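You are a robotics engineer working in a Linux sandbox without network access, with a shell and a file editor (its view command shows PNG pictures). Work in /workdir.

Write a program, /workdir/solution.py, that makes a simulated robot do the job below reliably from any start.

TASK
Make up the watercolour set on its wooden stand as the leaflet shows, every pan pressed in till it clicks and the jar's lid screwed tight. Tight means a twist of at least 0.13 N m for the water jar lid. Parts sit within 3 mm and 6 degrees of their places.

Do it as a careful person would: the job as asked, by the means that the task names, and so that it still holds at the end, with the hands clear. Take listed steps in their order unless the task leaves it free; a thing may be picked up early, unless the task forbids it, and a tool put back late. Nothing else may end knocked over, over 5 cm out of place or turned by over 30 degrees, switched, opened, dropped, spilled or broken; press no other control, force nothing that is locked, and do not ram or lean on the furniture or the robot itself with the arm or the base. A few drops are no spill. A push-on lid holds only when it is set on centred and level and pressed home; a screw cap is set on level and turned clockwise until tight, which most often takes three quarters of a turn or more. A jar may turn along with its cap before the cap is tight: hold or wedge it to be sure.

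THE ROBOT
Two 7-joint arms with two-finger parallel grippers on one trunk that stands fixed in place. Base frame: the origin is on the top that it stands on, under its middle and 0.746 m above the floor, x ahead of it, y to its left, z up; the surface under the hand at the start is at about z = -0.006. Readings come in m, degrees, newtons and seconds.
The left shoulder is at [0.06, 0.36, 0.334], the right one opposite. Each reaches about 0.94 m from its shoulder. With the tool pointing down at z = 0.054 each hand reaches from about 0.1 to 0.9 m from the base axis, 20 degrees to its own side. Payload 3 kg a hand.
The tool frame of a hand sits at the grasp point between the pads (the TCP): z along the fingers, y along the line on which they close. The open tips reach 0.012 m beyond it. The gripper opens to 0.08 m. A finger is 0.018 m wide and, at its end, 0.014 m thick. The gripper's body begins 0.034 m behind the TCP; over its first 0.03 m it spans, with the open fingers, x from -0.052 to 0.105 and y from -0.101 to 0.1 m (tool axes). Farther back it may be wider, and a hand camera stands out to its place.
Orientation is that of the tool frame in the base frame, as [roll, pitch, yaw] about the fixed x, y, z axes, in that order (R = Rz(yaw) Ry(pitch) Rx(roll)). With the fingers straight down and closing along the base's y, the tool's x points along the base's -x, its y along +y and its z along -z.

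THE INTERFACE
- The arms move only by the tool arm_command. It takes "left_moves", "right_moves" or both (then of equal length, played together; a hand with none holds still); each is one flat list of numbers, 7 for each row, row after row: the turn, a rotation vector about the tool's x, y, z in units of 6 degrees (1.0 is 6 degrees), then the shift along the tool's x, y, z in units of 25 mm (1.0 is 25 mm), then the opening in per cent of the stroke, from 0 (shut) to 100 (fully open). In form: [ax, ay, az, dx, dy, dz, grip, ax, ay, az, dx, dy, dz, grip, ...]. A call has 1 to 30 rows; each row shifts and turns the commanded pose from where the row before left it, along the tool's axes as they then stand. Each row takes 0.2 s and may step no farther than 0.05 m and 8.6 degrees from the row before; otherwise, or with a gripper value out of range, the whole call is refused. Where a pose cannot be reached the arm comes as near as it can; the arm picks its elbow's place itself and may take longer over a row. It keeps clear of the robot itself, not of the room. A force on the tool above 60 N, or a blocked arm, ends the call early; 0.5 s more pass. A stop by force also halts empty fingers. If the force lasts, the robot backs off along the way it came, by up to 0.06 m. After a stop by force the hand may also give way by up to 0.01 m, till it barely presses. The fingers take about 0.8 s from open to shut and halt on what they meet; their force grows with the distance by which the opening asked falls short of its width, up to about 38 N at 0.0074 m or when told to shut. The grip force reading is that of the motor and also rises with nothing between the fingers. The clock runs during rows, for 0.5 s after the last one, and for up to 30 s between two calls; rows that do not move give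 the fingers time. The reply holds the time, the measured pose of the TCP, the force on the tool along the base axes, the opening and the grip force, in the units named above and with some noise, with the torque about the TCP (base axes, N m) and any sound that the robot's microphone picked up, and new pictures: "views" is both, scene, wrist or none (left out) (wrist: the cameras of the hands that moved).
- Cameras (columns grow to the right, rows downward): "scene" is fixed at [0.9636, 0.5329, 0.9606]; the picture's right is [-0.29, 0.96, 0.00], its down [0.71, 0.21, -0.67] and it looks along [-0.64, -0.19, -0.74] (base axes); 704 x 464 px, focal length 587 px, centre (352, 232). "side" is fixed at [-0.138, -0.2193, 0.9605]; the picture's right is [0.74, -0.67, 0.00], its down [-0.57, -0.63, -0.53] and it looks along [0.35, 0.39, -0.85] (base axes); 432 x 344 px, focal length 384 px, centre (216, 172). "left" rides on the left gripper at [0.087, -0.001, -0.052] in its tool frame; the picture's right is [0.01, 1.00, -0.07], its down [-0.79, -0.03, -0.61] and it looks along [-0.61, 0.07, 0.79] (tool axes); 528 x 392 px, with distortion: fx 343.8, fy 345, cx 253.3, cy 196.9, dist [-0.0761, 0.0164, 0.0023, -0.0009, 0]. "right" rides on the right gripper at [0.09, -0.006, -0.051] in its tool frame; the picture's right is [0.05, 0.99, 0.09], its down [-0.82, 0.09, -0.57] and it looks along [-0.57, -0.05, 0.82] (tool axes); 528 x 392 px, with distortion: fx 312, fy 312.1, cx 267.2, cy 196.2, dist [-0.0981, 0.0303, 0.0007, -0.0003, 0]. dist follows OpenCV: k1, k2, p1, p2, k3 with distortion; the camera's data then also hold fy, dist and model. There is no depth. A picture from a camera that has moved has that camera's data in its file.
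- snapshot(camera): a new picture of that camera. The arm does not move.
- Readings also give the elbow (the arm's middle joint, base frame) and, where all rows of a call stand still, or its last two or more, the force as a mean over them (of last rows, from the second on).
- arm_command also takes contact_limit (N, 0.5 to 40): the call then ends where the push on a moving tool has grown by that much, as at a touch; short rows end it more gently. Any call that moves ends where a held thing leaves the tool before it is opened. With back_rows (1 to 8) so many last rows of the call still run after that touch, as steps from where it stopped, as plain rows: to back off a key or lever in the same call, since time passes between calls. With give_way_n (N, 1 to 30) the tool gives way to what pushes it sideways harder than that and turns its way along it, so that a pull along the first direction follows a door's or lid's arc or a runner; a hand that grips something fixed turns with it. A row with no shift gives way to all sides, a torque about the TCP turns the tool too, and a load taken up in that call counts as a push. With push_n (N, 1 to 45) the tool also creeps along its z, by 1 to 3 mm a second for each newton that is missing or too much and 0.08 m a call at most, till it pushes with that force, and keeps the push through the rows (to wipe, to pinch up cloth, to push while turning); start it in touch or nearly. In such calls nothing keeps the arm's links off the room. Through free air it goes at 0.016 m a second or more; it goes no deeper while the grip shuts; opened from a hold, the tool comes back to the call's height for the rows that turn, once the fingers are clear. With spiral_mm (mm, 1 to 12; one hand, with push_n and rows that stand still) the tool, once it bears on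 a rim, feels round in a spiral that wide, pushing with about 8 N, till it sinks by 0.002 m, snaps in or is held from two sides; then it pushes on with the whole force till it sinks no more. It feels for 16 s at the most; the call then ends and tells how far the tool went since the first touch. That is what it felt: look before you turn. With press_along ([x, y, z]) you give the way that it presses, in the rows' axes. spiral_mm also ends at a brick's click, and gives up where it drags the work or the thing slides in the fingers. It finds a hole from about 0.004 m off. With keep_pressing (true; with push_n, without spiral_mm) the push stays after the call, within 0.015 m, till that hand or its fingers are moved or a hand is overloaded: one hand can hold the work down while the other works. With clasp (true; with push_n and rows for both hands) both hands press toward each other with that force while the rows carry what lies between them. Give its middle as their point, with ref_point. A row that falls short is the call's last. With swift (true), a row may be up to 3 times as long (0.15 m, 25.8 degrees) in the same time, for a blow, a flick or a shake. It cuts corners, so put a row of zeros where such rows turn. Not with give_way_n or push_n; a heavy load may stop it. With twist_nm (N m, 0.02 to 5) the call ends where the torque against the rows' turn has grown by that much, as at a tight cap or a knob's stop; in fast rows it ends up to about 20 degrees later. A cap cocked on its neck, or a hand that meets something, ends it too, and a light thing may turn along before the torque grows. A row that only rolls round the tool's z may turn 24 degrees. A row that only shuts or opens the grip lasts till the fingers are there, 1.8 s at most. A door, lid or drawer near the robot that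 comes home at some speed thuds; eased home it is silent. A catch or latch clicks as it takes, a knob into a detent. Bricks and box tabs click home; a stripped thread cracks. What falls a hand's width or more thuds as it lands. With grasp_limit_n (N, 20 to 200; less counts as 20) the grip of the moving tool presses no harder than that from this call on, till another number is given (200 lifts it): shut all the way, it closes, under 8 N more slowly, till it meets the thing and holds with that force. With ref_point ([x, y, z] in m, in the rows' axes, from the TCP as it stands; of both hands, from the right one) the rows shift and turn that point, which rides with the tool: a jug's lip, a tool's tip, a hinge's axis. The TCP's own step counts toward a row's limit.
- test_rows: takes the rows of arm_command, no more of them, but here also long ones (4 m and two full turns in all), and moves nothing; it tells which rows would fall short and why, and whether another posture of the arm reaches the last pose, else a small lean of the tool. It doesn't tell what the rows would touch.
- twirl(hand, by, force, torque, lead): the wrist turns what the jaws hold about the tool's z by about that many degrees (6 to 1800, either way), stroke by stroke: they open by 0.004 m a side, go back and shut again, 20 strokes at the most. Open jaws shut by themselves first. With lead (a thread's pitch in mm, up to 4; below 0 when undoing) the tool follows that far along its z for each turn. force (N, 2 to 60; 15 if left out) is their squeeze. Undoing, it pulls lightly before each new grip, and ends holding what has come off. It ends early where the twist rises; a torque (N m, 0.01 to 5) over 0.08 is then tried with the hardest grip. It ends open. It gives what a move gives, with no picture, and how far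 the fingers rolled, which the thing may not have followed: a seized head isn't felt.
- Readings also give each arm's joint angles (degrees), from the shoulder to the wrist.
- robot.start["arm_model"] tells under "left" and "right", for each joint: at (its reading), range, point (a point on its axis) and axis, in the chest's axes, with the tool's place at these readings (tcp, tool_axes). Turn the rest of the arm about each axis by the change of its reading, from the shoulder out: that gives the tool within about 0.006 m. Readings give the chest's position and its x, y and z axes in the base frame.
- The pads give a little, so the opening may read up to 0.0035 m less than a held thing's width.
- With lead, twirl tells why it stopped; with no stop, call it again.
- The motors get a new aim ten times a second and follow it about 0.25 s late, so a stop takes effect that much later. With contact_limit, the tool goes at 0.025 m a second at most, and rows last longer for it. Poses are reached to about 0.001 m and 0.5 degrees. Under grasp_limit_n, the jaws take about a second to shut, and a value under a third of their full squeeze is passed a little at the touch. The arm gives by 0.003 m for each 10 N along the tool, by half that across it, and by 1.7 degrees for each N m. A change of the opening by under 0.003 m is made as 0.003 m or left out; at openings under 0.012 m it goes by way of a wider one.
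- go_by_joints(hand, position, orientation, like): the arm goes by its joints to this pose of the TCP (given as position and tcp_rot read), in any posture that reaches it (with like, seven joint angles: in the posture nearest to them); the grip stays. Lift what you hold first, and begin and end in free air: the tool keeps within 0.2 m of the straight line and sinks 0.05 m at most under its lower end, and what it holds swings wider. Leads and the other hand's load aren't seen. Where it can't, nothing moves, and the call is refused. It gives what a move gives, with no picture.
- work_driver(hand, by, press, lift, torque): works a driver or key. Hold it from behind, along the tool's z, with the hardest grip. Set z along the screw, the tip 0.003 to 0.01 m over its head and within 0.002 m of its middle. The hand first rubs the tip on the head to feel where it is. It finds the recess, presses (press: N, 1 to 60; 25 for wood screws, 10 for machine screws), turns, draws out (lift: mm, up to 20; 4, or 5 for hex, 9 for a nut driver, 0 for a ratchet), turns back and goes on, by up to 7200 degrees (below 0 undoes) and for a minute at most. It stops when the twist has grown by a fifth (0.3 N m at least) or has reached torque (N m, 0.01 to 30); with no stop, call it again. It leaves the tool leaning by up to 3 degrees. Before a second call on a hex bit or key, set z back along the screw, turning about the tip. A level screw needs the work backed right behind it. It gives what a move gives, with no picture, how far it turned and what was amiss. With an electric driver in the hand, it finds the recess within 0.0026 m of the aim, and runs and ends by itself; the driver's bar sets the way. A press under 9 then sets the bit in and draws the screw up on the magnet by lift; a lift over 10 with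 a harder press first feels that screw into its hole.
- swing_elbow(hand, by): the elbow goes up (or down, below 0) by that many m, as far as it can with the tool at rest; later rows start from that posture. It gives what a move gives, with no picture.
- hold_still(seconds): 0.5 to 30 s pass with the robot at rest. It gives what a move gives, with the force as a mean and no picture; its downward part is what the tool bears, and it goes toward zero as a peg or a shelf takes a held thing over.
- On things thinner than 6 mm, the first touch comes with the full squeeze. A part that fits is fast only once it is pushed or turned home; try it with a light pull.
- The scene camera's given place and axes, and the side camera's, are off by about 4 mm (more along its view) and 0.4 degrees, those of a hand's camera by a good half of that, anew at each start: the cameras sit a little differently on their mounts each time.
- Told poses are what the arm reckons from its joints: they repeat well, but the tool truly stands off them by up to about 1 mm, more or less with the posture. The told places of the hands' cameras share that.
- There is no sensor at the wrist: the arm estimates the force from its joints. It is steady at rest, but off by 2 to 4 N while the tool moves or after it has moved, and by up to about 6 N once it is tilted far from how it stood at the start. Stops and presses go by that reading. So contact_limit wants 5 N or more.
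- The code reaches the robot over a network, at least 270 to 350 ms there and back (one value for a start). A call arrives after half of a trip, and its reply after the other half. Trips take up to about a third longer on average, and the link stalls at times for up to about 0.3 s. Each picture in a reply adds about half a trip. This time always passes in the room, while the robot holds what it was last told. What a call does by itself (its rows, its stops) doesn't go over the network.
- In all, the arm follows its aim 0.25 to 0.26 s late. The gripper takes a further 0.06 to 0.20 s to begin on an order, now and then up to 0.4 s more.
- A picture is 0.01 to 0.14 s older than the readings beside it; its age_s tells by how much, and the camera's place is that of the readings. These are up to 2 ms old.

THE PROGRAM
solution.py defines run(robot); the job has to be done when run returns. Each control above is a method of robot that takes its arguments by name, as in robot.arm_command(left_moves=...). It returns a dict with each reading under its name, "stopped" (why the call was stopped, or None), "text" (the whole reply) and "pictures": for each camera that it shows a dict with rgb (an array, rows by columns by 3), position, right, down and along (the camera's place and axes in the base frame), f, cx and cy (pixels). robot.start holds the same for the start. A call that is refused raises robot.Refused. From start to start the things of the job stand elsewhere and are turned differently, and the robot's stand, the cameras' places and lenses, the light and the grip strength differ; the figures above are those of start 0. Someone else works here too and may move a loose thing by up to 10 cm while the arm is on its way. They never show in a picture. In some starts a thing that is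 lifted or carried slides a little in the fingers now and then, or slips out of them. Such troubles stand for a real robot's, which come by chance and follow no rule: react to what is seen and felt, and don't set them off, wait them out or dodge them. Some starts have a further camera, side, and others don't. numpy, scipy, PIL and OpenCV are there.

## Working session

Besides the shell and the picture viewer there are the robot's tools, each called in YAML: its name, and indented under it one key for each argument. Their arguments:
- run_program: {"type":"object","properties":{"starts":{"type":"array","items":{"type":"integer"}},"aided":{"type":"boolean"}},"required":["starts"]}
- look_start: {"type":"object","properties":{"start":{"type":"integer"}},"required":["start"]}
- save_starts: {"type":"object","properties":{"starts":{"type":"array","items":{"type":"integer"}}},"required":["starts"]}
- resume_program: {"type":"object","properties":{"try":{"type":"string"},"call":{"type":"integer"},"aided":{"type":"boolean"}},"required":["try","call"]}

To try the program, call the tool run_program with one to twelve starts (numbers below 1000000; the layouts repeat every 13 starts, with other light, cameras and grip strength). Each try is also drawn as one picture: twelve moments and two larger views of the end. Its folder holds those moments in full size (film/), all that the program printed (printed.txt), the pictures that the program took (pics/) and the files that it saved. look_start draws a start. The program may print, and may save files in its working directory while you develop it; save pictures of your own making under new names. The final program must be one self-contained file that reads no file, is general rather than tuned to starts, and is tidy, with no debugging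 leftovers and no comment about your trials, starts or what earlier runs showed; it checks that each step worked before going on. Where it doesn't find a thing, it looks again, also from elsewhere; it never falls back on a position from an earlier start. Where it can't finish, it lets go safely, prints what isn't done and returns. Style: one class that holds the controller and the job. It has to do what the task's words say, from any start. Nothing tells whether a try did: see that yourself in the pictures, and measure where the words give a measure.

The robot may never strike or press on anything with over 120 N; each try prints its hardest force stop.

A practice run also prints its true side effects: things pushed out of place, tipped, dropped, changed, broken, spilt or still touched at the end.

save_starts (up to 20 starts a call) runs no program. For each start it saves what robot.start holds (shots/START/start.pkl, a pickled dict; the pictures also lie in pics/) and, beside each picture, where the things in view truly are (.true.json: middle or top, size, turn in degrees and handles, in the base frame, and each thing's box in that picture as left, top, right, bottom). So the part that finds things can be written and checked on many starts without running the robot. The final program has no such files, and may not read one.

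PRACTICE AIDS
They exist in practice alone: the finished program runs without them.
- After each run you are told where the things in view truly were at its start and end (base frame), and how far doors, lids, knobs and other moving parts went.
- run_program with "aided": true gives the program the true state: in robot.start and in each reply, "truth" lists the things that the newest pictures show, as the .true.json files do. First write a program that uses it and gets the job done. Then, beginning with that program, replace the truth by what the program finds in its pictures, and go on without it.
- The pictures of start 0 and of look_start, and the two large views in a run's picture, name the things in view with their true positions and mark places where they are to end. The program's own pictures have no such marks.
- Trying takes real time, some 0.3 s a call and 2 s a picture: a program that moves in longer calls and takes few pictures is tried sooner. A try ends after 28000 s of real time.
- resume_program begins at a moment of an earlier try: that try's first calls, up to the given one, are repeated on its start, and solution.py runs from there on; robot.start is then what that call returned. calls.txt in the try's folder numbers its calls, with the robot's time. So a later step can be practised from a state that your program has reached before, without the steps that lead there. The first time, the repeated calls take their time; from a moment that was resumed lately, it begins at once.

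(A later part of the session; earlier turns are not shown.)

```bash
cd /workdir && cat lg.py; cat ev.py; cat build.py; ls runs | tail -12
```

```text
import sys,re
r,key=sys.argv[1:3];a,b=map(int,sys.argv[3:5]);w=int(sys.argv[5]) if len(sys.argv)>5 else 0
L=open(f'runs/{r}/log.txt').read().splitlines()
k=[i for i,l in enumerate(L) if re.search(key,l)][w]
for l in L[max(k-a,0):k+b+1]:
    l=re.sub(r'\s+',' ',l);l=re.sub(r'(\d)\.(?=[ \]])',r'\1',l).replace('[ ','[').replace(' ]',']').replace("{'views': 'wrist'}",'PIC').replace("'contact_limit': ",'cl').replace('arm_c ','')
    l=re.sub(r's/\d+','s',l);l=re.sub(r"\{'stopped': .stopped in (row \d+) \(\w+ hand\): the force on the tool changed.*",r'STOP \1',l)
    print(l[:230])
"""compact event list of runs"""
import sys,re
for r in sys.argv[1:]:
    print('==',r);o='';t=0
    for l in open(r+'/log.txt'):
        l=re.sub(r'\s+',' ',l).replace('[ ','[').replace(' ]',']').strip();w=l.split()
        if l.startswith('#'):
            m=re.match(r'#(\d+) (\d+)s',l)
            if m:n,t=m.groups()
            if 'REFUSED' in l:o+=' refused'
            if 'left the tool' in l:o+=' DROP'
        elif l.startswith('PLAN'):
            m=re.match(r'PLAN (.*) (l|r)\w+ (\d+) (\d+) lean (\S+) tips (\S+) (\S+) cost \S+ \S+ (N|\[)',l);print(o);o=f'#{n} {t}s {m[1][-10:]} {m[2]}{m[5]}'+(' t'+m[6])*(m[6] in('10.5','36.5'))+' VIA'*(m[8]=='[')
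        elif l.startswith('RAKED'):o+=' RAKE'+''.join(str([round(float(x)) for x in v.split()[:2]]) for v in re.findall(r'\[(.*?)\]',l)[:2])
        elif l.startswith(('NIP','SLID')):o+=' '+l
        elif l.startswith('gripped'):o+=' g'+w[1]
        elif l.startswith('INSERT'):o+=' i'+re.findall(r'\[(.*?)\]',l)[0].split()[2][:4]
        elif l.startswith('SEAT'):
            v=[float(x) for x in re.findall(r'\[(.*?)\]',l)[0].split()];o+=(' ok' if 'True' in l else ' OFF')+'('+','.join(f'{x:.1f}' for x in v[:3])+''.join(f',{x:.0f}' for x in v[3:] if 'True' not in l)+')'
        elif l.startswith('OVER') and 'False' in l:o+=' <'+l[:70]+'>'
        elif l.startswith('PRESSED'):o+=(' click' if 'True' in l else ' NOCLICK')+re.findall(r'\[(.*?)\]',l)[0].split()[2][:2]
        elif l.startswith(('TROUBLE','FAILED','Traceback','STAND AG','NO VIEW','TWIRL')) or 'Error' in l:o+=(' <'+l.replace('TROUBLE ','').replace('the ','')[-34:]+'>')*(l!='TROUBLE')
        elif l.startswith('found') and o.startswith('#'):o+=' found'+str([round(float(x)) for x in re.findall(r'\[(.*?)\]',l)[0].split()])+f' c{float(w[w.index("cost")+1]):.0f}'+'F'*('FALLEN' in l)+f' T{float(w[-1]):.0f}'*(float(w[-1])>1)+f'#{n}'
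    print(o,'END',t)
import glob,sys
final='final' in sys.argv
s=''.join(open(f).read() for f in sorted(glob.glob('src/*.py')))
if final: s=''.join(l for l in s.splitlines(True) if '#D' not in l)
else: s+='\n'+open('exp/logger.py').read()+'\n'+open('exp/'+(sys.argv[1] if len(sys.argv)>1 else 'full')+'.py').read()
compile(s,'solution.py','exec');open('solution.py','w').write(s);print(len(s.splitlines()),'lines')
037_start224
037_start226
037_start228
037_start233
038_start216
038_start225
038_start227
038_start229
038_start230
038_start231
038_start232
038_start239
```

```bash
cd /workdir && python ev.py runs/038_start231 | tail -8 | cut -c1-900; python lg.py 038_start231 'PLAN purple' 2 50
```

```text
#384 884s teal pan r0 OFF(17.3,6.8,4.9,0,0,6) g-1.56 i0.32 ok(0.1,-0.2,0.7) click27
#410 942s brown pan l12 VIA g-1.06 i-0.9 OFF(119.8,98.8,3.8,0,0,-7)
#428 981s brown pan r0 OFF(119.9,99.0,5.4,0,0,-8) g-1.56 i1.28 ok(-0.0,0.2,1.7) click31
#457 1039s purple pan l24 g-1.36 i-1.5 OFF(1.4,-1.7,-4.2,0,0,0) RAKE[-2, -20][0, -4] found[189, 134, 14] c-2#488 RAKE[-2, -20][-1, -20] found[189, 134, 14] c-1#499 RAKE[-2, -20][0, -2] found[189, 134, 14] c-2#510 RAKE[-2, -20][-2, -20] found[189, 134, 14] c-1#521 RAKE[-2, -20][-1, -20] found[189, 134, 13] c-1#532 RAKE[-34, -20][-35, -20] found[190, 133, 22] c3#546
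#546 1398s purple pan r0 ok(0.2,-0.1,0.2) NOCLICK50 ok(0.3,-0.1,0.3) <purple pan does not click> NOCLICK51 ok(0.1,-0.1,0.1) <purple pan does not click> found[190, 133, 21] c3#583
#583 1483s purple pan r0 ok(-0.6,0.0,0.5) NOCLICK49 ok(-0.3,-0.1,0.4) <purple pan does not click> NOCLICK52 ok(-0.2,0.1,-0.3) <purple pan does not click> NOCLICK51 ok(0.1,0.6,0.3) <purple pan does not click>
#627 1581s black pan l36 g-1.23 i8.63 i8.73 i8.63 i8.53 i8.63 i8.73 i8.33 i8.33 OFF(0.3,-1.5,1.4,-9,0,1)
#661 1640s black pan r-12 OFF(-0.2,-1.5,3.4,-7,0,1) g-1.63 i5.96 i3.86 i6.16 i6.06 i5.76 i3.76 i5.96 i3.76 ok(-0.0,0.6,1.7) click32 <Traceback (most recent call last):> <raise RuntimeError(trouble)> <Error: purple pan cannot be fitted> END 1728
 #456 1037s r [193.3 159.9 61.3] [180 0 -95] F [2 -0 -2] w 0 
 #457 1039s r [192.9 160.4 141.7] [180 0 -95] F [1 0 -2] w 0 
PLAN purple pan left 180 0 lean 24 tips 6.5 0 cost 0.95 2.72 None [-40 6 8 148 26 45 31] [54 -7 15 161 -11 49 -17]
 #458 1043s go_by r [542 -300.1 467.4] [-178 -1 -146] F [2 -2 -2] w 0 q [8 -14 0 114 -2 80 -26] dq 0 
 #459 1046s go_by r [231.5 -656.9 509.1] [180 0 165] F [0 -1 -2] w 0 q [-57 -38 -2 128 -1 90 -44] dq 3 
 #460 1049s go_by l [406.4 536.1 115.4] [-180 -24 -95] F [-2 0 2] w 61.2 q [-41 6 8 148 26 45 31] dq 1 
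 #461 1050s l [406.3 536 115.6] [-180 -24 -95] F [-1 0 2] w 47 PIC 
 track purple pan q 1 1 shown 1 col 0.8 [0.16 0.2 -0.53 0 0 0.27] [403.09 500.79 8.2]
 #462 1052s l [403.3 504.2 42.5] [180 -24 -94] F [-1 1 1] w 47 
 #463 1053s l [403.4 504.5 42.6] [180 -24 -94] F [-0 0 1] w 47 PIC 
 track purple pan q 1 0.99 shown 1 col 0.78 [0.03 0.2 0.28 0 0 0.1] [403.28 500.74 8.49]
 #464 1056s l [403.2 504 22.7] [180 -24 -94] F [-1 1 3] w 47 {cl9} 
 #465 1057s l [403.1 504.3 22.7] [-180 -24 -94] F [-0 2 3] w 31.9 
 gripped -1.36 [0.1 -0.45 0.45 -0.2 -0.2 -0.01] purple pan [-2.61 0 14.41 0 155.8 0]
 #466 1060s l [406.4 536.2 115.7] [180 -24 -94] F [-0 -0 0] w 31.9 
 #467 1063s go_by l [187.6 97.5 126.6] [180 -24 85] F [-1 -1 1] w 31.9 q [53 -8 17 161 -11 48 -17] dq 2 
 #468 1064s l [187.8 97.6 126.5] [180 -24 85] F [-1 -1 1] w 31.9 PIC 
 stand 0.59 123 [-0.91 -0.64 -1.14 -0.27 1.72 -0.65]
 #469 1067s l [189.2 130.8 53.5] [180 -24 84] F [-2 -2 2] w 31.9 
 #470 1068s l [189.2 130.7 53.8] [180 -24 84] F [-2 -3 2] w 31.9 PIC 
 stand 0.54 189 [-0.38 0.08 0.14 -0.06 1.63 -0.15]
 #471 1070s l [190.2 131.2 43] [180 -24 84] F [-2 -2 3] w 31.9 {cl7} 
 #472 1073s l [189.9 132.6 33.2] [-180 -24 84] F [-3 -2 1] w 31.9 {cl7} 
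 INSERT purple pan (0, 0) [0.02 0.73 -1.51] [-3.2 -2.5 1]
 #473 1074s l [189.8 132.7 33.1] [-180 -24 84] F [-3 -2 1] w 36 
 #474 1075s l [189.6 131.3 54.3] [180 -24 84] F [-1 -0 -0] w 36 
 #475 1077s l [189.7 131.4 54.2] [180 -24 84] F [-1 -1 0] w 60 PIC 
 #476 1079s l [186.6 98.6 127.2] [180 -24 84] F [-2 -2 2] w 60 
 #477 1080s l [186.7 98.8 126.9] [180 -24 84] F [-2 -2 2] w 60 PIC 
 stand 0.61 230 [0.01 -0.01 -0.09 0.15 1.13 0.01]
 track purple pan q 0.99 1 shown 0.88 col 1.21 [1.38 -1.72 -4.24 0 0 0.36] [188.37 134.15 16.45]
 SEAT purple pan False [1.38 -1.72 -4.24 0 0 0.36]
 #478 1091s go_by l [205 89.8 124.1] [-180 -36 110] F [-3 -3 2] w 60 q [47 4 16 148 -5 64 -2] dq 4 
 #479 1093s l [187.8 134.2 58.1] [-180 -36 110] F [-2 -2 2] w 0 
 #480 1098s l [188 134.7 38.4] [180 -36 110] F [-2 -1 3] w 0 {cl6} STOP row 19
 #481 1099s l [187.5 130.5 37.2] [180 -36 110] F [-3 -3 5] w 0 {cl22} STOP row 4
RAKED purple pan [-1.86 -19.91 0] [-0.5 -4.2 1.3] -2.5 11.92
 #482 1101s l [203.1 85.8 120.5] [180 -36 110] F [-2 -2 0] w 0 
 #483 1103s go_by l [204.2 101.3 212] [180 -28 120] F [-1 -1 -0] w 0 q [62 -16 -1 153 0 71 1] dq 2 
 #484 1105s l [204.3 101.2 211.8] [180 -28 120] F [-1 -1 -0] w 79.9 PIC 
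 #485 1113s go_by l [209 100.5 152.3] [180 -28 120] F [-4 -2 3] w 79.9 q [61 -7 -0 154 0 60 0] dq 8 
 #486 1114s l [209.1 99.8 151.7] [180 -28 120] F [-4 -2 2] w 79.9 PIC 
 #487 1117s go_by l [169.7 100.1 151.8] [180 -28 60] F [0 -2 0] w 79.9 q [73 -14 4 163 -23 54 -26] dq 2 
 #488 1118s l [169.7 100.1 151.7] [180 -28 60] F [0 -2 0] w 79.9 PIC 
found purple pan [189.23 133.75 14.28] 85 q 1 1 cost -2.04 [-2.04] [10.91 16.63 7.54] 0.
 #489 1143s go_by l [205.9 89.5 121.8] [180 -36 110] F [-2 -2 2] w 79.9 q [87 5 -23 148 -2 63 -5] dq 2 
 #490 1145s l [189.5 134.2 56.1] [-180 -36 110] F [-2 -2 2] w 0 
 #491 1149s l [189.3 133.3 37.1] [-180 -36 110] F [-2 -3 3] w 0 {cl6} STOP row 19
 #492 1152s l [187.9 112.9 34.8] [180 -36 110] F [-2 -2 2] w 0 {cl22} 
RAKED purple pan [-1.86 -19.91 0] [-1.4 -20.4 0.2] -2.5 12.78
 #493 1154s l [204 69.1 120] [-180 -36 110] F [-3 -1 1] w 0 
 #494 1156s go_by l [204.9 84.4 212] [-180 -28 120] F [-2 -2 1] w 0 q [61 -13 1 150 1 71 1] dq 1 
 #495 1158s l [205 84.5 211.5] [-180 -28 120] F [-2 -2 1] w 79.4 PIC 
```

```bash
cd /workdir && cat src/50* src/70*
```

```text
# ---------------------------------------------------------------- the job

HOVER = 100.0  # how far from a part the hand begins and ends its work on it
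SURVEY = [(280, 430, 0, 25), (400, 200, 0, 5), (230, 70, -40, 20)]  # the left hand's first views: x, y, heading, lean
TALL = 315.0  # how high a thing that has not been seen may stand
LET_GO = 3.5  # how much wider than a part the fingers open beside its neighbours
PRESSES = (26, 40, 52, 55)  # the presses on a pan, in N
SNUG, TIGHT, AMPLE = 0.08, 0.18, 0.25  # twists on the lid, in N m: as it bottoms, the least that will do, and the aim
GIVE = 0.31  # how far the arm gives for each newton
WIGGLES = [(0, 0), (1, 0), (-1, 0), (0, 0.8), (0, -0.8), (2.2, 0), (-2.2, 0)]  # where a part feels for its seat
LID_WIGGLES = WIGGLES + [(x * i, y * j) for x, y in ((1, 0.9), (2, 0.9), (3.2, 0.4), (0.5, 1.7)) for i in (1, -1) for j in (1, -1)]
CRAMPED, HOPELESS = 5.0, 20.0  # costs of a grip from which the stand is slid to make room, and a part is raked free
LEEWAY = 30.0  # how far the stand may be slid from its place
TRIES = 12  # how often a part is worked on at the most
LIKE, SURE = 16.0, 0.5  # the greatest colour misfit and the least edge quality of a part that is recognised


def require(condition, trouble):
    if not condition:
        raise RuntimeError(trouble)


class WatercolourJob:
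    """Drives both arms, keeps track of the things on the table and does the job."""

    def __init__(self, robot):
        self.robot = robot
        self.state = dict(robot.start)
        self.sounds = []
        self.aim = {side: self.tool(side) for side in SIDES}  # the commanded poses, which rows start from
        self.opening = {side: STROKE for side in SIDES}
        self.mount = {side: np.eye(4) for side in SIDES}  # corrections to the hand cameras' told places
        self.cast = {side: np.ones(3) for side in SIDES}  # how each hand camera shows grey
        self.side = 'left'  # the arm at work
        self.stand = self.size = self.table = self.easel = None
        self.home, self.slid = None, np.zeros(3)  # where the stand was first seen, and how far the robot has slid it
        self.backdrop = []  # as solids: the leaflet, and the room behind it, where anything may stand
        self.parts = []
        self.supports, self.rails = [], []  # as solids: the tray and the rack, and the rack's rails
        self.bare_spots = []  # where parts have lain, and others can be set down
        self.venture = None  # the hand and the tool pose that it last set out for
        self.balked = []  # the ventures in which something went wrong
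        self.work = None  # the tool pose at which the hand is at work, for as long as it is down among the things
        self.held = self.hold = self.girth = None  # the part in the fingers, its pose in the tool frame and its width

    # ------------------------------------------------------------ controller

    def call(self, control, **arguments):
        try:
            reply = getattr(self.robot, control)(**arguments)
        except self.robot.Refused as refusal:
            raise RuntimeError(f'{control} is refused ({refusal})') from refusal
        self.state.update(reply)
        self.sounds.append(str(reply.get('heard')))
        return reply

    def tool(self, side=None):
        side = side or self.side
        pose = shift(*np.multiply(self.state[side + '_position'], 1000))
        pose[:3, :3] = Rotation.from_euler('xyz', self.state[side + '_tcp_rot'], degrees=True).as_matrix()
        return pose

    def joints(self, side):
        return np.array(self.state[side + '_joint angles'], float)

    def width(self):
        return 1000 * self.state[self.side + '_gripper_width']

    def force(self):
        return np.array(self.state[self.side + '_contact_force'], float)

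    def twist(self):
        return self.state[self.side + '_ft_torque'][Z]

    def rows(self, goals, pace):
        """Rows that lead in straight lines through the goals, pace millimetres each at the most."""
        rows, here = [], self.aim[self.side]
        for goal in goals:
            start, way = here, to_vector(inv(here) @ goal)
            count = int(max(norm(way[:3]) / pace, norm(way[3:]) / 6)) + 1
            for i in range(1, count + 1):
                step = to_vector(inv(here) @ start @ to_pose(way * i / count))
                rows += [*step[3:] / 6, *step[:3] / 25, 100 * self.opening[self.side] / STROKE]
                here = here @ to_pose(step)
        return [float(number) for number in rows]

    def glide(self, *goals, pace=20.0, **options):
        """Moves the tool in straight lines through the goals; with none, it stands still for a row."""
        goals = goals or [self.aim[self.side]]
        rows = self.rows(goals, pace)
        for first in range(0, len(rows), 7 * 30):
            reply = self.call('arm_command', **{self.side + '_moves': rows[first:first + 7 * 30]}, **options)
            if reply['stopped']:
                break
        short = norm((self.tool() - goals[-1])[:3, 3]) > 3 + 2 * GIVE * norm(self.force())
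        self.aim[self.side] = self.tool() if reply['stopped'] or short else goals[-1]
        return reply

    def nudge(self, *goals, **options):
        """Glides through the goals, making up for how far the tool now stands off its commanded pose."""
        lag = inv(self.tool()) @ self.aim[self.side]
        return self.glide(*(goal @ lag for goal in goals), **options)

    def set_opening(self, opening):
        self.opening[self.side] = min(opening, STROKE)
        self.glide()

    def take_picture(self):
        data = self.glide(views='wrist')['pictures'][self.side]
        return make_picture(data, self.side, self.tool(), self.width(), self.mount[self.side])

    # ------------------------------------------------------------ keeping clear

    def fixtures(self):
        return MAST + FEET['left'] + FEET['right'] + self.backdrop

    def things(self, but=None):
        """The stand, the tray, the rack and the parts as solids."""
        if self.stand is None:
            return []
        solids = [solid(self.stand @ shift(z=-20), (*np.multiply(BOARD, self.size / 2), 20))] + self.supports[:1] + self.rails
        solids += [solid(self.stand @ shift(*np.multiply(rest, self.size)), np.multiply(REST_HALF, self.size)) for rest in RESTS]
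        for part in self.parts:
            if part.found and part is not but:
                half = part.kind.half
                solids.append(solid(part.pose, (0, 0, half[Z]), half[X]) if part.kind.round else solid(part.pose, half))
        return solids

    def tall_things(self, side, other_posture):
        """The mast, the easel and the other arm, which the controller gives a wide berth."""
        other = OTHER[side]
        balls = arm_balls(other, link_frames(other, other_posture))
        arm = [solid(shift(*ball), pad=radius) for ball, radius in zip(balls, ARM_RADII)]
        return MAST + padded(self.backdrop, 4) + padded(FEET[other], 26) + padded(arm, 20)

    def low_things(self, height=55):
        """A layer that holds what lies on the table, and the easel too for as long as that is not found."""
        return [solid(np.eye(4), (3000, 3000, TALL if self.easel is None else self.table + height))]

    def arm_gap(self, side, frames, tall):
        """The least gap between the arm in each posture and the robot or the room."""
        balls = arm_balls(side, frames)
        return np.min([clearance(balls, ARM_RADII, tall), self_clearance(balls) - 8,
                       clearance(balls[..., WRIST_BALLS, :], ARM_RADII[WRIST_BALLS], padded(FEET[side], 10)),
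                       clearance(balls[..., LOWER_BALLS, :], ARM_RADII[LOWER_BALLS],
                                 padded(self.low_things(15) + self.things(), 10))], 0)

    def best_postures(self, side, tracks):
        """For tracks of tool poses (n, k, 4, 4): the cost of each and the posture to begin it in."""
        options = postures(side, tracks)
        options = np.take_along_axis(options, np.argsort(strain(options))[..., :24, None], -2)
        costs = strain(options)
        valid = np.isfinite(costs)
        if valid.any():
            costs[valid] += crowding(self.arm_gap(side, link_frames(side, options[valid]), self.tall_things(side, PARKED)), 0, 38)
        total = costs[:, -1]
        for k in range(tracks.shape[1] - 2, -1, -1):
            steps = np.nan_to_num(np.abs(options[:, k, :, None] - options[:, k + 1, None]).max(-1))
            total = np.maximum(costs[:, k], (total[:, None] + (steps / 45) ** 2).min(-1))
        total = total + 0.2 * costs[:, 0] + np.nan_to_num(np.abs(options[:, 0] - self.joints(side)).max(-1)) / 400
        return total.min(1), options[np.arange(len(total)), 0, total.argmin(1)]

    def hand_points(self):
        """Points on the working hand and on what it holds, in the tool frame."""
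        points = gripper_points(self.width())
        if self.held:
            points = np.vstack([points, apply(self.hold, box_corners(-self.held.kind.half, self.held.kind.half))])
        return points

    def gaps(self, joints, tall):
        """For postures of the working arm: the gaps of the hand to the table's things and to the rest, and of the arm."""
        frames = link_frames(self.side, joints)
        points = apply(frames[-1], self.hand_points())
        return np.array([clearance(points, 0, self.low_things()), clearance(points, 0, tall + FEET[self.side]),
                         self.arm_gap(self.side, frames, tall)])

    def way_is_clear(self, start, end, tall):
        """Whether turning all joints evenly from one posture to the other keeps clear of everything."""
        share = np.linspace(0, 1, int(np.abs(end - start).max() / 3) + 3)[:, None]
        joints = start + share * (end - start)
        path = link_frames(self.side, joints)[-1][:, :3, 3]
        if (norm(path - path[0] - share * (path[-1] - path[0]), axis=1).max() > 180
                or path[:, Z].min() < min(path[0, Z], path[-1, Z]) - 35):
            return False
        return all(gaps.min() >= min(22, gaps[0] - 2, gaps[-1] - 2) for gaps in self.gaps(joints, tall))

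    def route(self, goal, refused):
        """Postures that lead to the goal by clear joint moves, leaving out the refused moves."""
        side = self.side
        start, tall = self.joints(side), self.tall_things(side, self.joints(OTHER[side]))
        nodes = [(swing, lean, 0, bend, 0, 180 - lean - bend, roll) for swing in range(-105, 141, 35)
                 for lean, bend in ((-55, 140), (-30, 130), (5, 100)) for roll in (-160, -50, 60)]
        for share in (0, 0.5, 1):
            near = start + share * (goal - start)
            pose = link_frames(side, near)[-1]
            aside = [shift(z=lift) @ pose for lift in (50, 120, 220, 330)] + [backed(pose, 90)]
            aside += [shift(x, y, 50) @ pose for x, y in ((-90, 0), (90, 0), (0, -90), (0, 90))]
            for options in postures(side, aside):
                costs = strain(options) + np.nan_to_num(np.abs(options - near).max(-1)) / 30
                if np.isfinite(costs.min()):
                    nodes.append(options[costs.argmin()])
        nodes = np.vstack([start, goal, np.array(nodes)[self.gaps(nodes, tall).min(0) > 25]])
        lengths = np.abs(nodes[:, None] - nodes).max(-1) + 60
        for end in refused:
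            lengths[0, np.abs(nodes - end).max(-1) < 3] = 0
        clear = set()
        while True:
            before = dijkstra(lengths, indices=0, return_predecessors=True)[1]
            require(before[1] >= 0, 'the arm has no clear way')
            chain = [1]
            while chain[0] != 0:
                chain.insert(0, before[chain[0]])
            for a, b in zip(chain, chain[1:]):
                if (a, b) not in clear and not self.way_is_clear(nodes[a], nodes[b], tall):
                    lengths[a, b] = lengths[b, a] = 0
                    break
                clear.add((a, b))
            else:
                return nodes[chain[1:]]

    def travel(self, goal):
        """Takes the arm to a posture through free air."""
        refused = []
        for _ in range(10):
            for stop in self.route(goal, refused):
                pose = link_frames(self.side, stop)[-1]
                angles = Rotation.from_matrix(pose[:3, :3]).as_euler('xyz', degrees=True)
                try:
                    reply = self.call('go_by_joints', hand=self.side, position=(pose[:3, 3] / 1000).tolist(),
                                      orientation=angles.tolist(), like=stop.tolist())
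                except RuntimeError:
                    refused.append(stop)
                    break
                self.aim[self.side], refused = self.tool() if reply['stopped'] else pose, []
                require(not reply['stopped'], 'the arm was stopped on its way')
            else:
                return
        raise RuntimeError('the arm refuses the way')

    def use(self, side):
        """Makes this arm the one at work; the other one goes out of its way."""
        if side != self.side:
            self.travel(PARKED)
            self.side = side

    # ------------------------------------------------------------ planning

    def efforts(self, side, tools, openings, part=None):
        """The cost of bringing the fingers to each of the tool poses, and the posture to hover in before it."""
        tracks = np.stack([backed(tools, way) for way in (HOVER, 60, 20, 0)], 1)
        costs = 5 * (1 + tools[:, Z, Z])
        things, fixtures = self.things(part) + PLATES, self.fixtures() + padded(FEET['left'] + FEET['right'], 10)
        for i, (track, opening) in enumerate(zip(tracks, openings)):
            points = gripper_points(opening)
            margins, camera, points = 4 * (points[:, Z] < -30), points[:, X] > 70, apply(track, points)
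            costs[i] += crowding((points[..., Z] - margins).min() - self.table, -2, 0)
            costs[i] += crowding((distances(points, things) - margins[:, None]).min((0, 1)), -1, 5).sum()
            costs[i] += crowding(min(distances(points, fixtures).min(), (distances(points, BERTHS).min(2) + 11 * camera).min()), 2, 20)
            costs[i] += sum(6 / (1 + (norm(to_vector(inv(pose) @ track[-1])) / 12) ** 2) for hand, pose in self.balked if hand == side)
        starts, clear = np.zeros((len(tools), 7)), np.isfinite(costs)
        if clear.any():
            more, starts[clear] = self.best_postures(side, tracks[clear][:, [0, 2, 3]])
            costs[clear] += more
        return costs, starts

    def hover_over(self, places, leans, opening, part=None, headings=None):
        """Takes a hand over the first of the places that its fingertips are to pass, and returns its tool pose there."""
        tools = np.array([tips_at(0, heading, lean, over=(-8 * np.sign(lean), 0, 11))
                          for lean in leans for heading in headings or range(0, 360, 30 // len(places))])
        options = []
        for side in SIDES:
            costs, starts = zip(*(self.efforts(side, place @ tools, [opening] * len(tools), part) for place in places))
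            costs = np.max(costs, 0) + np.nan_to_num(np.abs(starts[-1] - starts[0]).max(1)) / 100 + 1.5 * (side != self.side)
            options += [(cost, side, tool, start) for cost, tool, start in zip(costs, places[0] @ tools, starts[0])]
        cost, side, tool, start = min(options, key=lambda option: option[0])
        require(np.isfinite(cost), 'no hand gets there')
        self.head_for(side, start, tool)
        self.opening[side] = opening
        return tool

    def head_for(self, side, posture, tool):
        """Takes an arm to the posture in which it hovers before the tool pose."""
        self.venture = side, tool
        self.use(side)
        self.travel(posture)

    def grips_at(self, part, spot=None):
        """The ways to hold the part at a spot, or else in its seat, with their costs."""
        kind, found = part.kind, []
        for hold in kind.holds:
            pose = shift(z=hold.short) @ self.stand @ part.seat if spot is None else spot
            grips = np.array([tips_at(hold.tips * self.size - kind.half[Z], *angles, hold.roll) for angles in hold.turns])
            widths = np.array([hold.width * self.size if hold.width else 2 * kind.half[X if heading % 180 else Y]
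                               for heading, _ in hold.turns])
            for side in SIDES:
                costs, starts = self.efforts(side, pose @ grips, widths + LET_GO, part)
                found += [Record(cost=cost + hold.cost, side=side, hold=hold, heading=heading, lean=lean, grip=grip, width=width,
                                 posture=start, spot=spot) for (heading, lean), grip, width, cost, start
                          in zip(hold.turns, grips, widths, costs, starts) if np.isfinite(cost)]
        return found

    def best_move(self, kind, takes, puts):
        """The cheapest pair of a grip to take a part with and one to put it down with that are the same hold on it."""
        moves = [Record(cost=take.cost + put.cost + 0.7 * (take.side != self.side), take=take, put=put)
                 for take in takes for put in puts if take.lean == put.lean and take.side == put.side
                 and take.hold.tips == put.hold.tips and (take.heading - put.heading) % kind.symmetry == 0]
        return min(moves, key=lambda move: move.cost, default=Record(cost=np.inf))

    def waysides(self, part, tipped=0):
        """Yields poses in which the part can be set down on a bare spot, tipped toward its base by that angle."""
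        half, others = part.kind.half, self.things(part) + self.fixtures()
        for spot in [(self.stand @ shift(65 * self.size, 25 * self.size))[:3, 3]] + self.bare_spots:
            for heading in SQUARELY if part.kind.fallen else [0]:
                pose = shift(*spot) @ turn(Z, heading_of(self.stand) + heading)
                if distances(apply(pose, footprint(part.kind)) + (0, 0, 7), others).min() > 5:
                    pose = pose @ turn(Y, -tipped)
                    yield shift(z=np.abs(pose[Z, :3]) @ half) @ pose

    def ways_out(self, part):
        """Yields the clear slides that take a part to where a hand can grip it, short ones and those along its axes first."""
        shape, others = apply(part.pose, footprint(part.kind)), self.things(part) + self.fixtures() + PLATES
        room = min(distances(shape, others).min() - 4, 1)
        for length in (20, 40, 70, 120, 190, 260, 340, 420):
            angles = sorted(np.linspace(0, 360, 4 * (length // 12 + 2), False), key=lambda angle: -abs(angle % 90 - 45))
            for way in length * turn(Z, heading_of(part.pose) + angles)[:, :3, X]:
                end = shift(*way) @ part.pose
                if (distances(shape + np.linspace(0, way, length // 5)[:, None], others).min() > room
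                        and self.on_stand(end) == self.on_stand(part.pose)
                        and any(take.cost < 8 for take in self.grips_at(part, end))):
                    yield way

    def rakings(self, part):
        """Yields the fingertips' way, where they touch down and how far they then lift: behind a stick, or on a part's top."""
        middle, rise = part.pose[:3, 3], np.abs(part.pose[Z, :3]) @ part.kind.half * np.array(UP)
        shape = apply(turn_of(part.pose), footprint(part.kind)) * [1, 1, 0]
        for way in self.ways_out(part):
            ahead = way / norm(way)
            across = np.cross(UP, ahead)
            rear = shape[np.argmin(shape @ ahead + 2 * np.abs(shape @ across))]
            touches = [(way + 18 * ahead, rear - 19 * ahead - rise + (0, 0, 2), 2.5)] * part.kind.long + [(way, rise, -2.5)]
            for travel, touch, lift in touches:
                yield from ((travel, middle + touch + aside * across, lift) for aside in (0, 6, -6))

    def way_to_room(self, part):
        """The clear slide of the stand that best makes room for a hand at a part's seat; nil unless that is cramped."""
        def cost(way):
            self.note_stand(shift(*way) @ stand)
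            least = min((put.cost for put in self.grips_at(part)), default=np.inf)
            self.note_stand(stand)
            return least + way.any() + norm(way) / 80

        stand, ways, others = self.stand, [np.zeros(3)], self.things()[1:] + self.fixtures() + PLATES
        if cost(ways[0]) < CRAMPED:
            return ways[0]
        rim = apply(stand, rectangle(shift(z=-14), *np.multiply(BOARD, self.size), 6)[:, POINT])
        room = np.minimum(distances(rim, others).min(0) - 2, 3)
        ends = turn(Z, heading_of(stand) + np.arange(0, 360, 30))[:, :3, X]
        for way in np.vstack([LEEWAY * ends, LEEWAY / 2 * ends, ways]) - self.slid:
            ways += [way] * all(distances(rim + np.linspace(0, way, 6)[:, None], others).min((0, 1)) > room)
        return min(ways, key=cost)

    def plan(self, part, takes):
        """The next move for a part: onto its base if it has fallen, else to its seat; or to a spot on the way to that."""
        kind = part.kind
        if kind.fallen:
            puts = [put for pose in islice(self.waysides(part, 70), 12) for put in self.grips_at(part, pose)]
        else:
            puts = self.grips_at(part)
        require(puts, f'no hand gets at the place of the {part.name}')
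        best = self.best_move(kind, takes, puts)
        for pose in self.waysides(part):
            if best.cost > 4 + min(take.cost for take in takes) + min(put.cost for put in puts):
                there = self.grips_at(part, pose)
                move = self.best_move(kind, takes, there)
                move.cost += self.best_move(kind, there, puts).cost + 2
                best = min(best, move, key=lambda option: option.cost)
        require(np.isfinite(best.cost), f'no hand can bring the {part.name} to its place')
        log('PLAN', part.name, best.take.side, best.take.heading, best.put.heading, 'lean', best.take.lean, 'tips', round(best.take.hold.tips, 1), best.take.hold.roll, 'cost', best.take.cost, best.put.cost, None if best.put.spot is None else best.put.spot[:3, 3], best.take.posture.round(), best.put.posture.round())  #D
        return best
```

```bash
cd /workdir && grep -n -i "heard\|snap\|click" runs/038_start231/log.txt | cut -c1-200 | tail -30; grep -n "  stand " runs/038_start231/log.txt | awk 'NR%4==0' | cut -c1-120 | tail -40; cat exp/logger.py
```

```text
153:  #100 258s/333 arm_c l [254.6 209.7  37.2] [180. -36. 145.] F [-6.  1. 25.] w 0.  {'heard': 'snap'}
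188:  #124 306s/371 arm_c l [239.8 103.2  35.6] [-180.  -12.  144.] F [-2.  2.  9.] w 0.  {'heard': 'snap'}
234:  #157 372s/420 arm_c r [257.1 243.   35.7] [-180.   12.  -95.] F [ -5. -11.  29.] w 0.  {'heard': 'snap'}
271:  #183 421s/461 arm_c r [251.5 180.2  34. ] [-180.    0.  -95.] F [-1. -6. 11.] w 0.  {'heard': 'snap'}
289:  #196 448s/481 go_by l [354.6 438.  115.3] [ 180.  -24. -116.] F [-1.  2.  2.] w 0. q [-29.  -5.   8. 161.  24.  44.  23.] dq 96  {'stopped': 'stopped (left hand): the held thing left the tool; t
361:  #245 570s/599 arm_c r [249.5 155.6  34.2] [180.  -0. -94.] F [ -5. -12.  28.] w 0.  {'heard': 'snap'}
399:  #272 626s/644 arm_c l [244.8 129.2  37. ] [180. -24. 145.] F [-5.  0. 24.] w 0.  {'heard': 'snap'}
438:  #300 684s/689 arm_c r [199.6 247.9  35.8] [180.  12. -65.] F [-2. -7. 13.] w 0.  {'heard': 'snap'}
456:  #313 712s/712 go_by l [357.3 503.9 119.7] [-180.  -12.  176.] F [-1. -1.  1.] w 0. q [-25.  -6.   1. 162. -10.  35. -20.] dq 57  {'stopped': 'stopped (left hand): the held thing left the tool; t
528:  #362 830s/833 arm_c r [197.6 220.6  35.7] [180. -12.  86.] F [ -2. -10.  28.] w 0.  {'heard': 'snap'}
546:  #375 859s/860 go_by r [201.6 187.7 135.3] [180.   0.  84.] F [ 2. -1. -0.] w 0. q [  74.   20.    1.  124.   -1.   37. -187.] dq 1  {'stopped': 'stopped (right hand): the held thing left the too
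593:  #407 937s/948 arm_c r [196.1 193.2  35.7] [-180.   12.  -95.] F [ -2. -10.  28.] w 0.  {'heard': 'snap'}
662:  #454 1034s/1037 arm_c r [192.7 160.5  34.3] [180.   0. -95.] F [ -4. -13.  31.] w 0.  {'heard': 'snap'}
700:  #481 1099s/1106 arm_c l [187.5 130.5  37.2] [180. -36. 110.] F [-3. -3.  5.] w 0. {'contact_limit': 22} {'stopped': "stopped in row 4 (left hand): the force on the tool changed by as much as was
805:TROUBLE the purple pan does not click
823:TROUBLE the purple pan does not click
859:TROUBLE the purple pan does not click
877:TROUBLE the purple pan does not click
895:TROUBLE the purple pan does not click
1007:  #701 1716s/1790 arm_c r [186.4 105.8  34.2] [-180.    0.  175.] F [ -1. -12.  32.] w 0.  {'heard': 'snap'}
40:  stand 0.13 384 [ 2.4  -3.93 -1.7   0.33 -0.23  1.44]
117:  stand 0.79 493 [ 0.16 -0.01  0.06 -0.09 -0.18  0.05]
183:  stand 0.95 500 [-0.07 -0.32 -0.06  0.04  0.1   0.03]
253:  stand 1. 187 [ 1.24 -0.07 -0.55 -0.15  0.06 -0.  ]
329:  stand 0.72 254 [-1.49  0.47  2.43 -0.65  0.46  0.43]
354:  stand 0.98 304 [ 0.04 -0.03  0.21 -0.15 -0.06  0.01]
420:  stand 0.78 172 [ 0.22  3.92  1.76 -1.56  0.55  0.28]
496:  stand 0.92 223 [ 0.22  0.32  2.4  -0.35 -0.29  0.48]
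521:  stand 0.95 343 [ 0.42  0.01 -0.3  -0.1   0.   -0.1 ]
577:  stand 0.88 222 [-0.    0.1   0.39 -0.16 -0.23  0.02]
634:  stand 0.94 423 [ 0.38  0.37  2.62 -0.18 -0.11 -0.13]
682:  stand 0.59 123 [-0.91 -0.64 -1.14 -0.27  1.72 -0.65]
785:  stand 0.91 194 [-0.22 -0.02 -0.73 -0.23 -0.   -0.02]
839:  stand 0.99 326 [0.04 0.16 0.11 0.08 0.04 0.02]
912:  stand 0.69 192 [-0.73 -1.4  -0.36 -0.23  1.38 -0.86]
958:  stand 0.79 456 [-0.65 -1.22  3.26  0.06 -0.16  0.09]

import pickle, time, traceback
_LOG = open('log.txt', 'w')
_T0 = time.time()
_SHOTS = []
def log(*a):
    _LOG.write(' '.join(np.array2string(np.asarray(x), precision=2, suppress_small=True, max_line_width=300) if isinstance(x, (np.ndarray, np.floating, float)) else str(x) for x in a) + '\n'); _LOG.flush()
class Spy:
    def __init__(s, robot):
        s.r = robot; s.start = robot.start; s.Refused = robot.Refused; s.n = 0; s.truth = robot.start.get('truth')
    def __getattr__(s, name):
        def f(**k):
            s.n += 1
            side = k.get('hand') or ('left' if 'left_moves' in k else 'right')
            o = {a: (np.round(b, 3).tolist() if isinstance(b, (list, float)) else b) for a, b in k.items() if not a.endswith('_moves') and a not in ('hand', 'orientation', 'like', 'position')}
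            try:
                r = getattr(s.r, name)(**k)
            except s.r.Refused as e:
                log(f'  #{s.n} REFUSED', name, side, np.round(k.get('position', 0), 3), np.round(k.get('like', 0)), e); raise
            x = {a: b for a, b in r.items() if not a.startswith(('left_', 'right_', 'chest', 'stopped in')) and a not in ('text', 'pictures', 'clock', 'truth', 'stops so far') and b is not None and 'allow' not in a}
            if 'clock' in r:
                q = np.array(r[side + '_joint angles'])
                log(f"  #{s.n} {r['clock']:.0f}s/{time.time()-_T0:.0f}", name[:5], side[0], np.array(r[side + '_position']) * 1000, np.round(r[side + '_tcp_rot']), 'F', np.round(r[side + '_contact_force']), 'w', round(r[side + '_gripper_width'] * 1000, 1),
                    *(['q', q.round(), 'dq', round(np.abs(q - k['like']).max())] if 'like' in k else []), o or '', x or '')
            else: log(f'  #{s.n}', name, o, x)
            if r.get('pictures'):
                s.truth = r.get('truth')
                with open('shots.pkl', 'ab') as fh: pickle.dump(dict(r, n=s.n), fh)
            return r
        return f
def dump(j, name='state.pkl'):
    with open(name, 'ab') as fh: pickle.dump(dict({k: v for k, v in vars(j).items() if k not in ('robot', 'state')}, n=j.robot.n, state={k: v for k, v in j.state.items() if k not in ('pictures', 'text')}), fh)
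def resumed(robot, run, n):
    S = []
    with open(f'/workdir/runs/{run}/state.pkl', 'rb') as f:
        while True:
            try: S.append(pickle.load(f))
            except EOFError: break
    s = [s for s in S if s['n'] <= n][-1]
    j = WatercolourJob(Spy(robot)); j.robot.n = n
    j.__dict__.update({k: v for k, v in s.items() if k not in ('state', 'n', 'aim')})
    return j
import builtins
def print(*a):
    if not str(a[0]).startswith('Setback'): builtins.print(*a)
```

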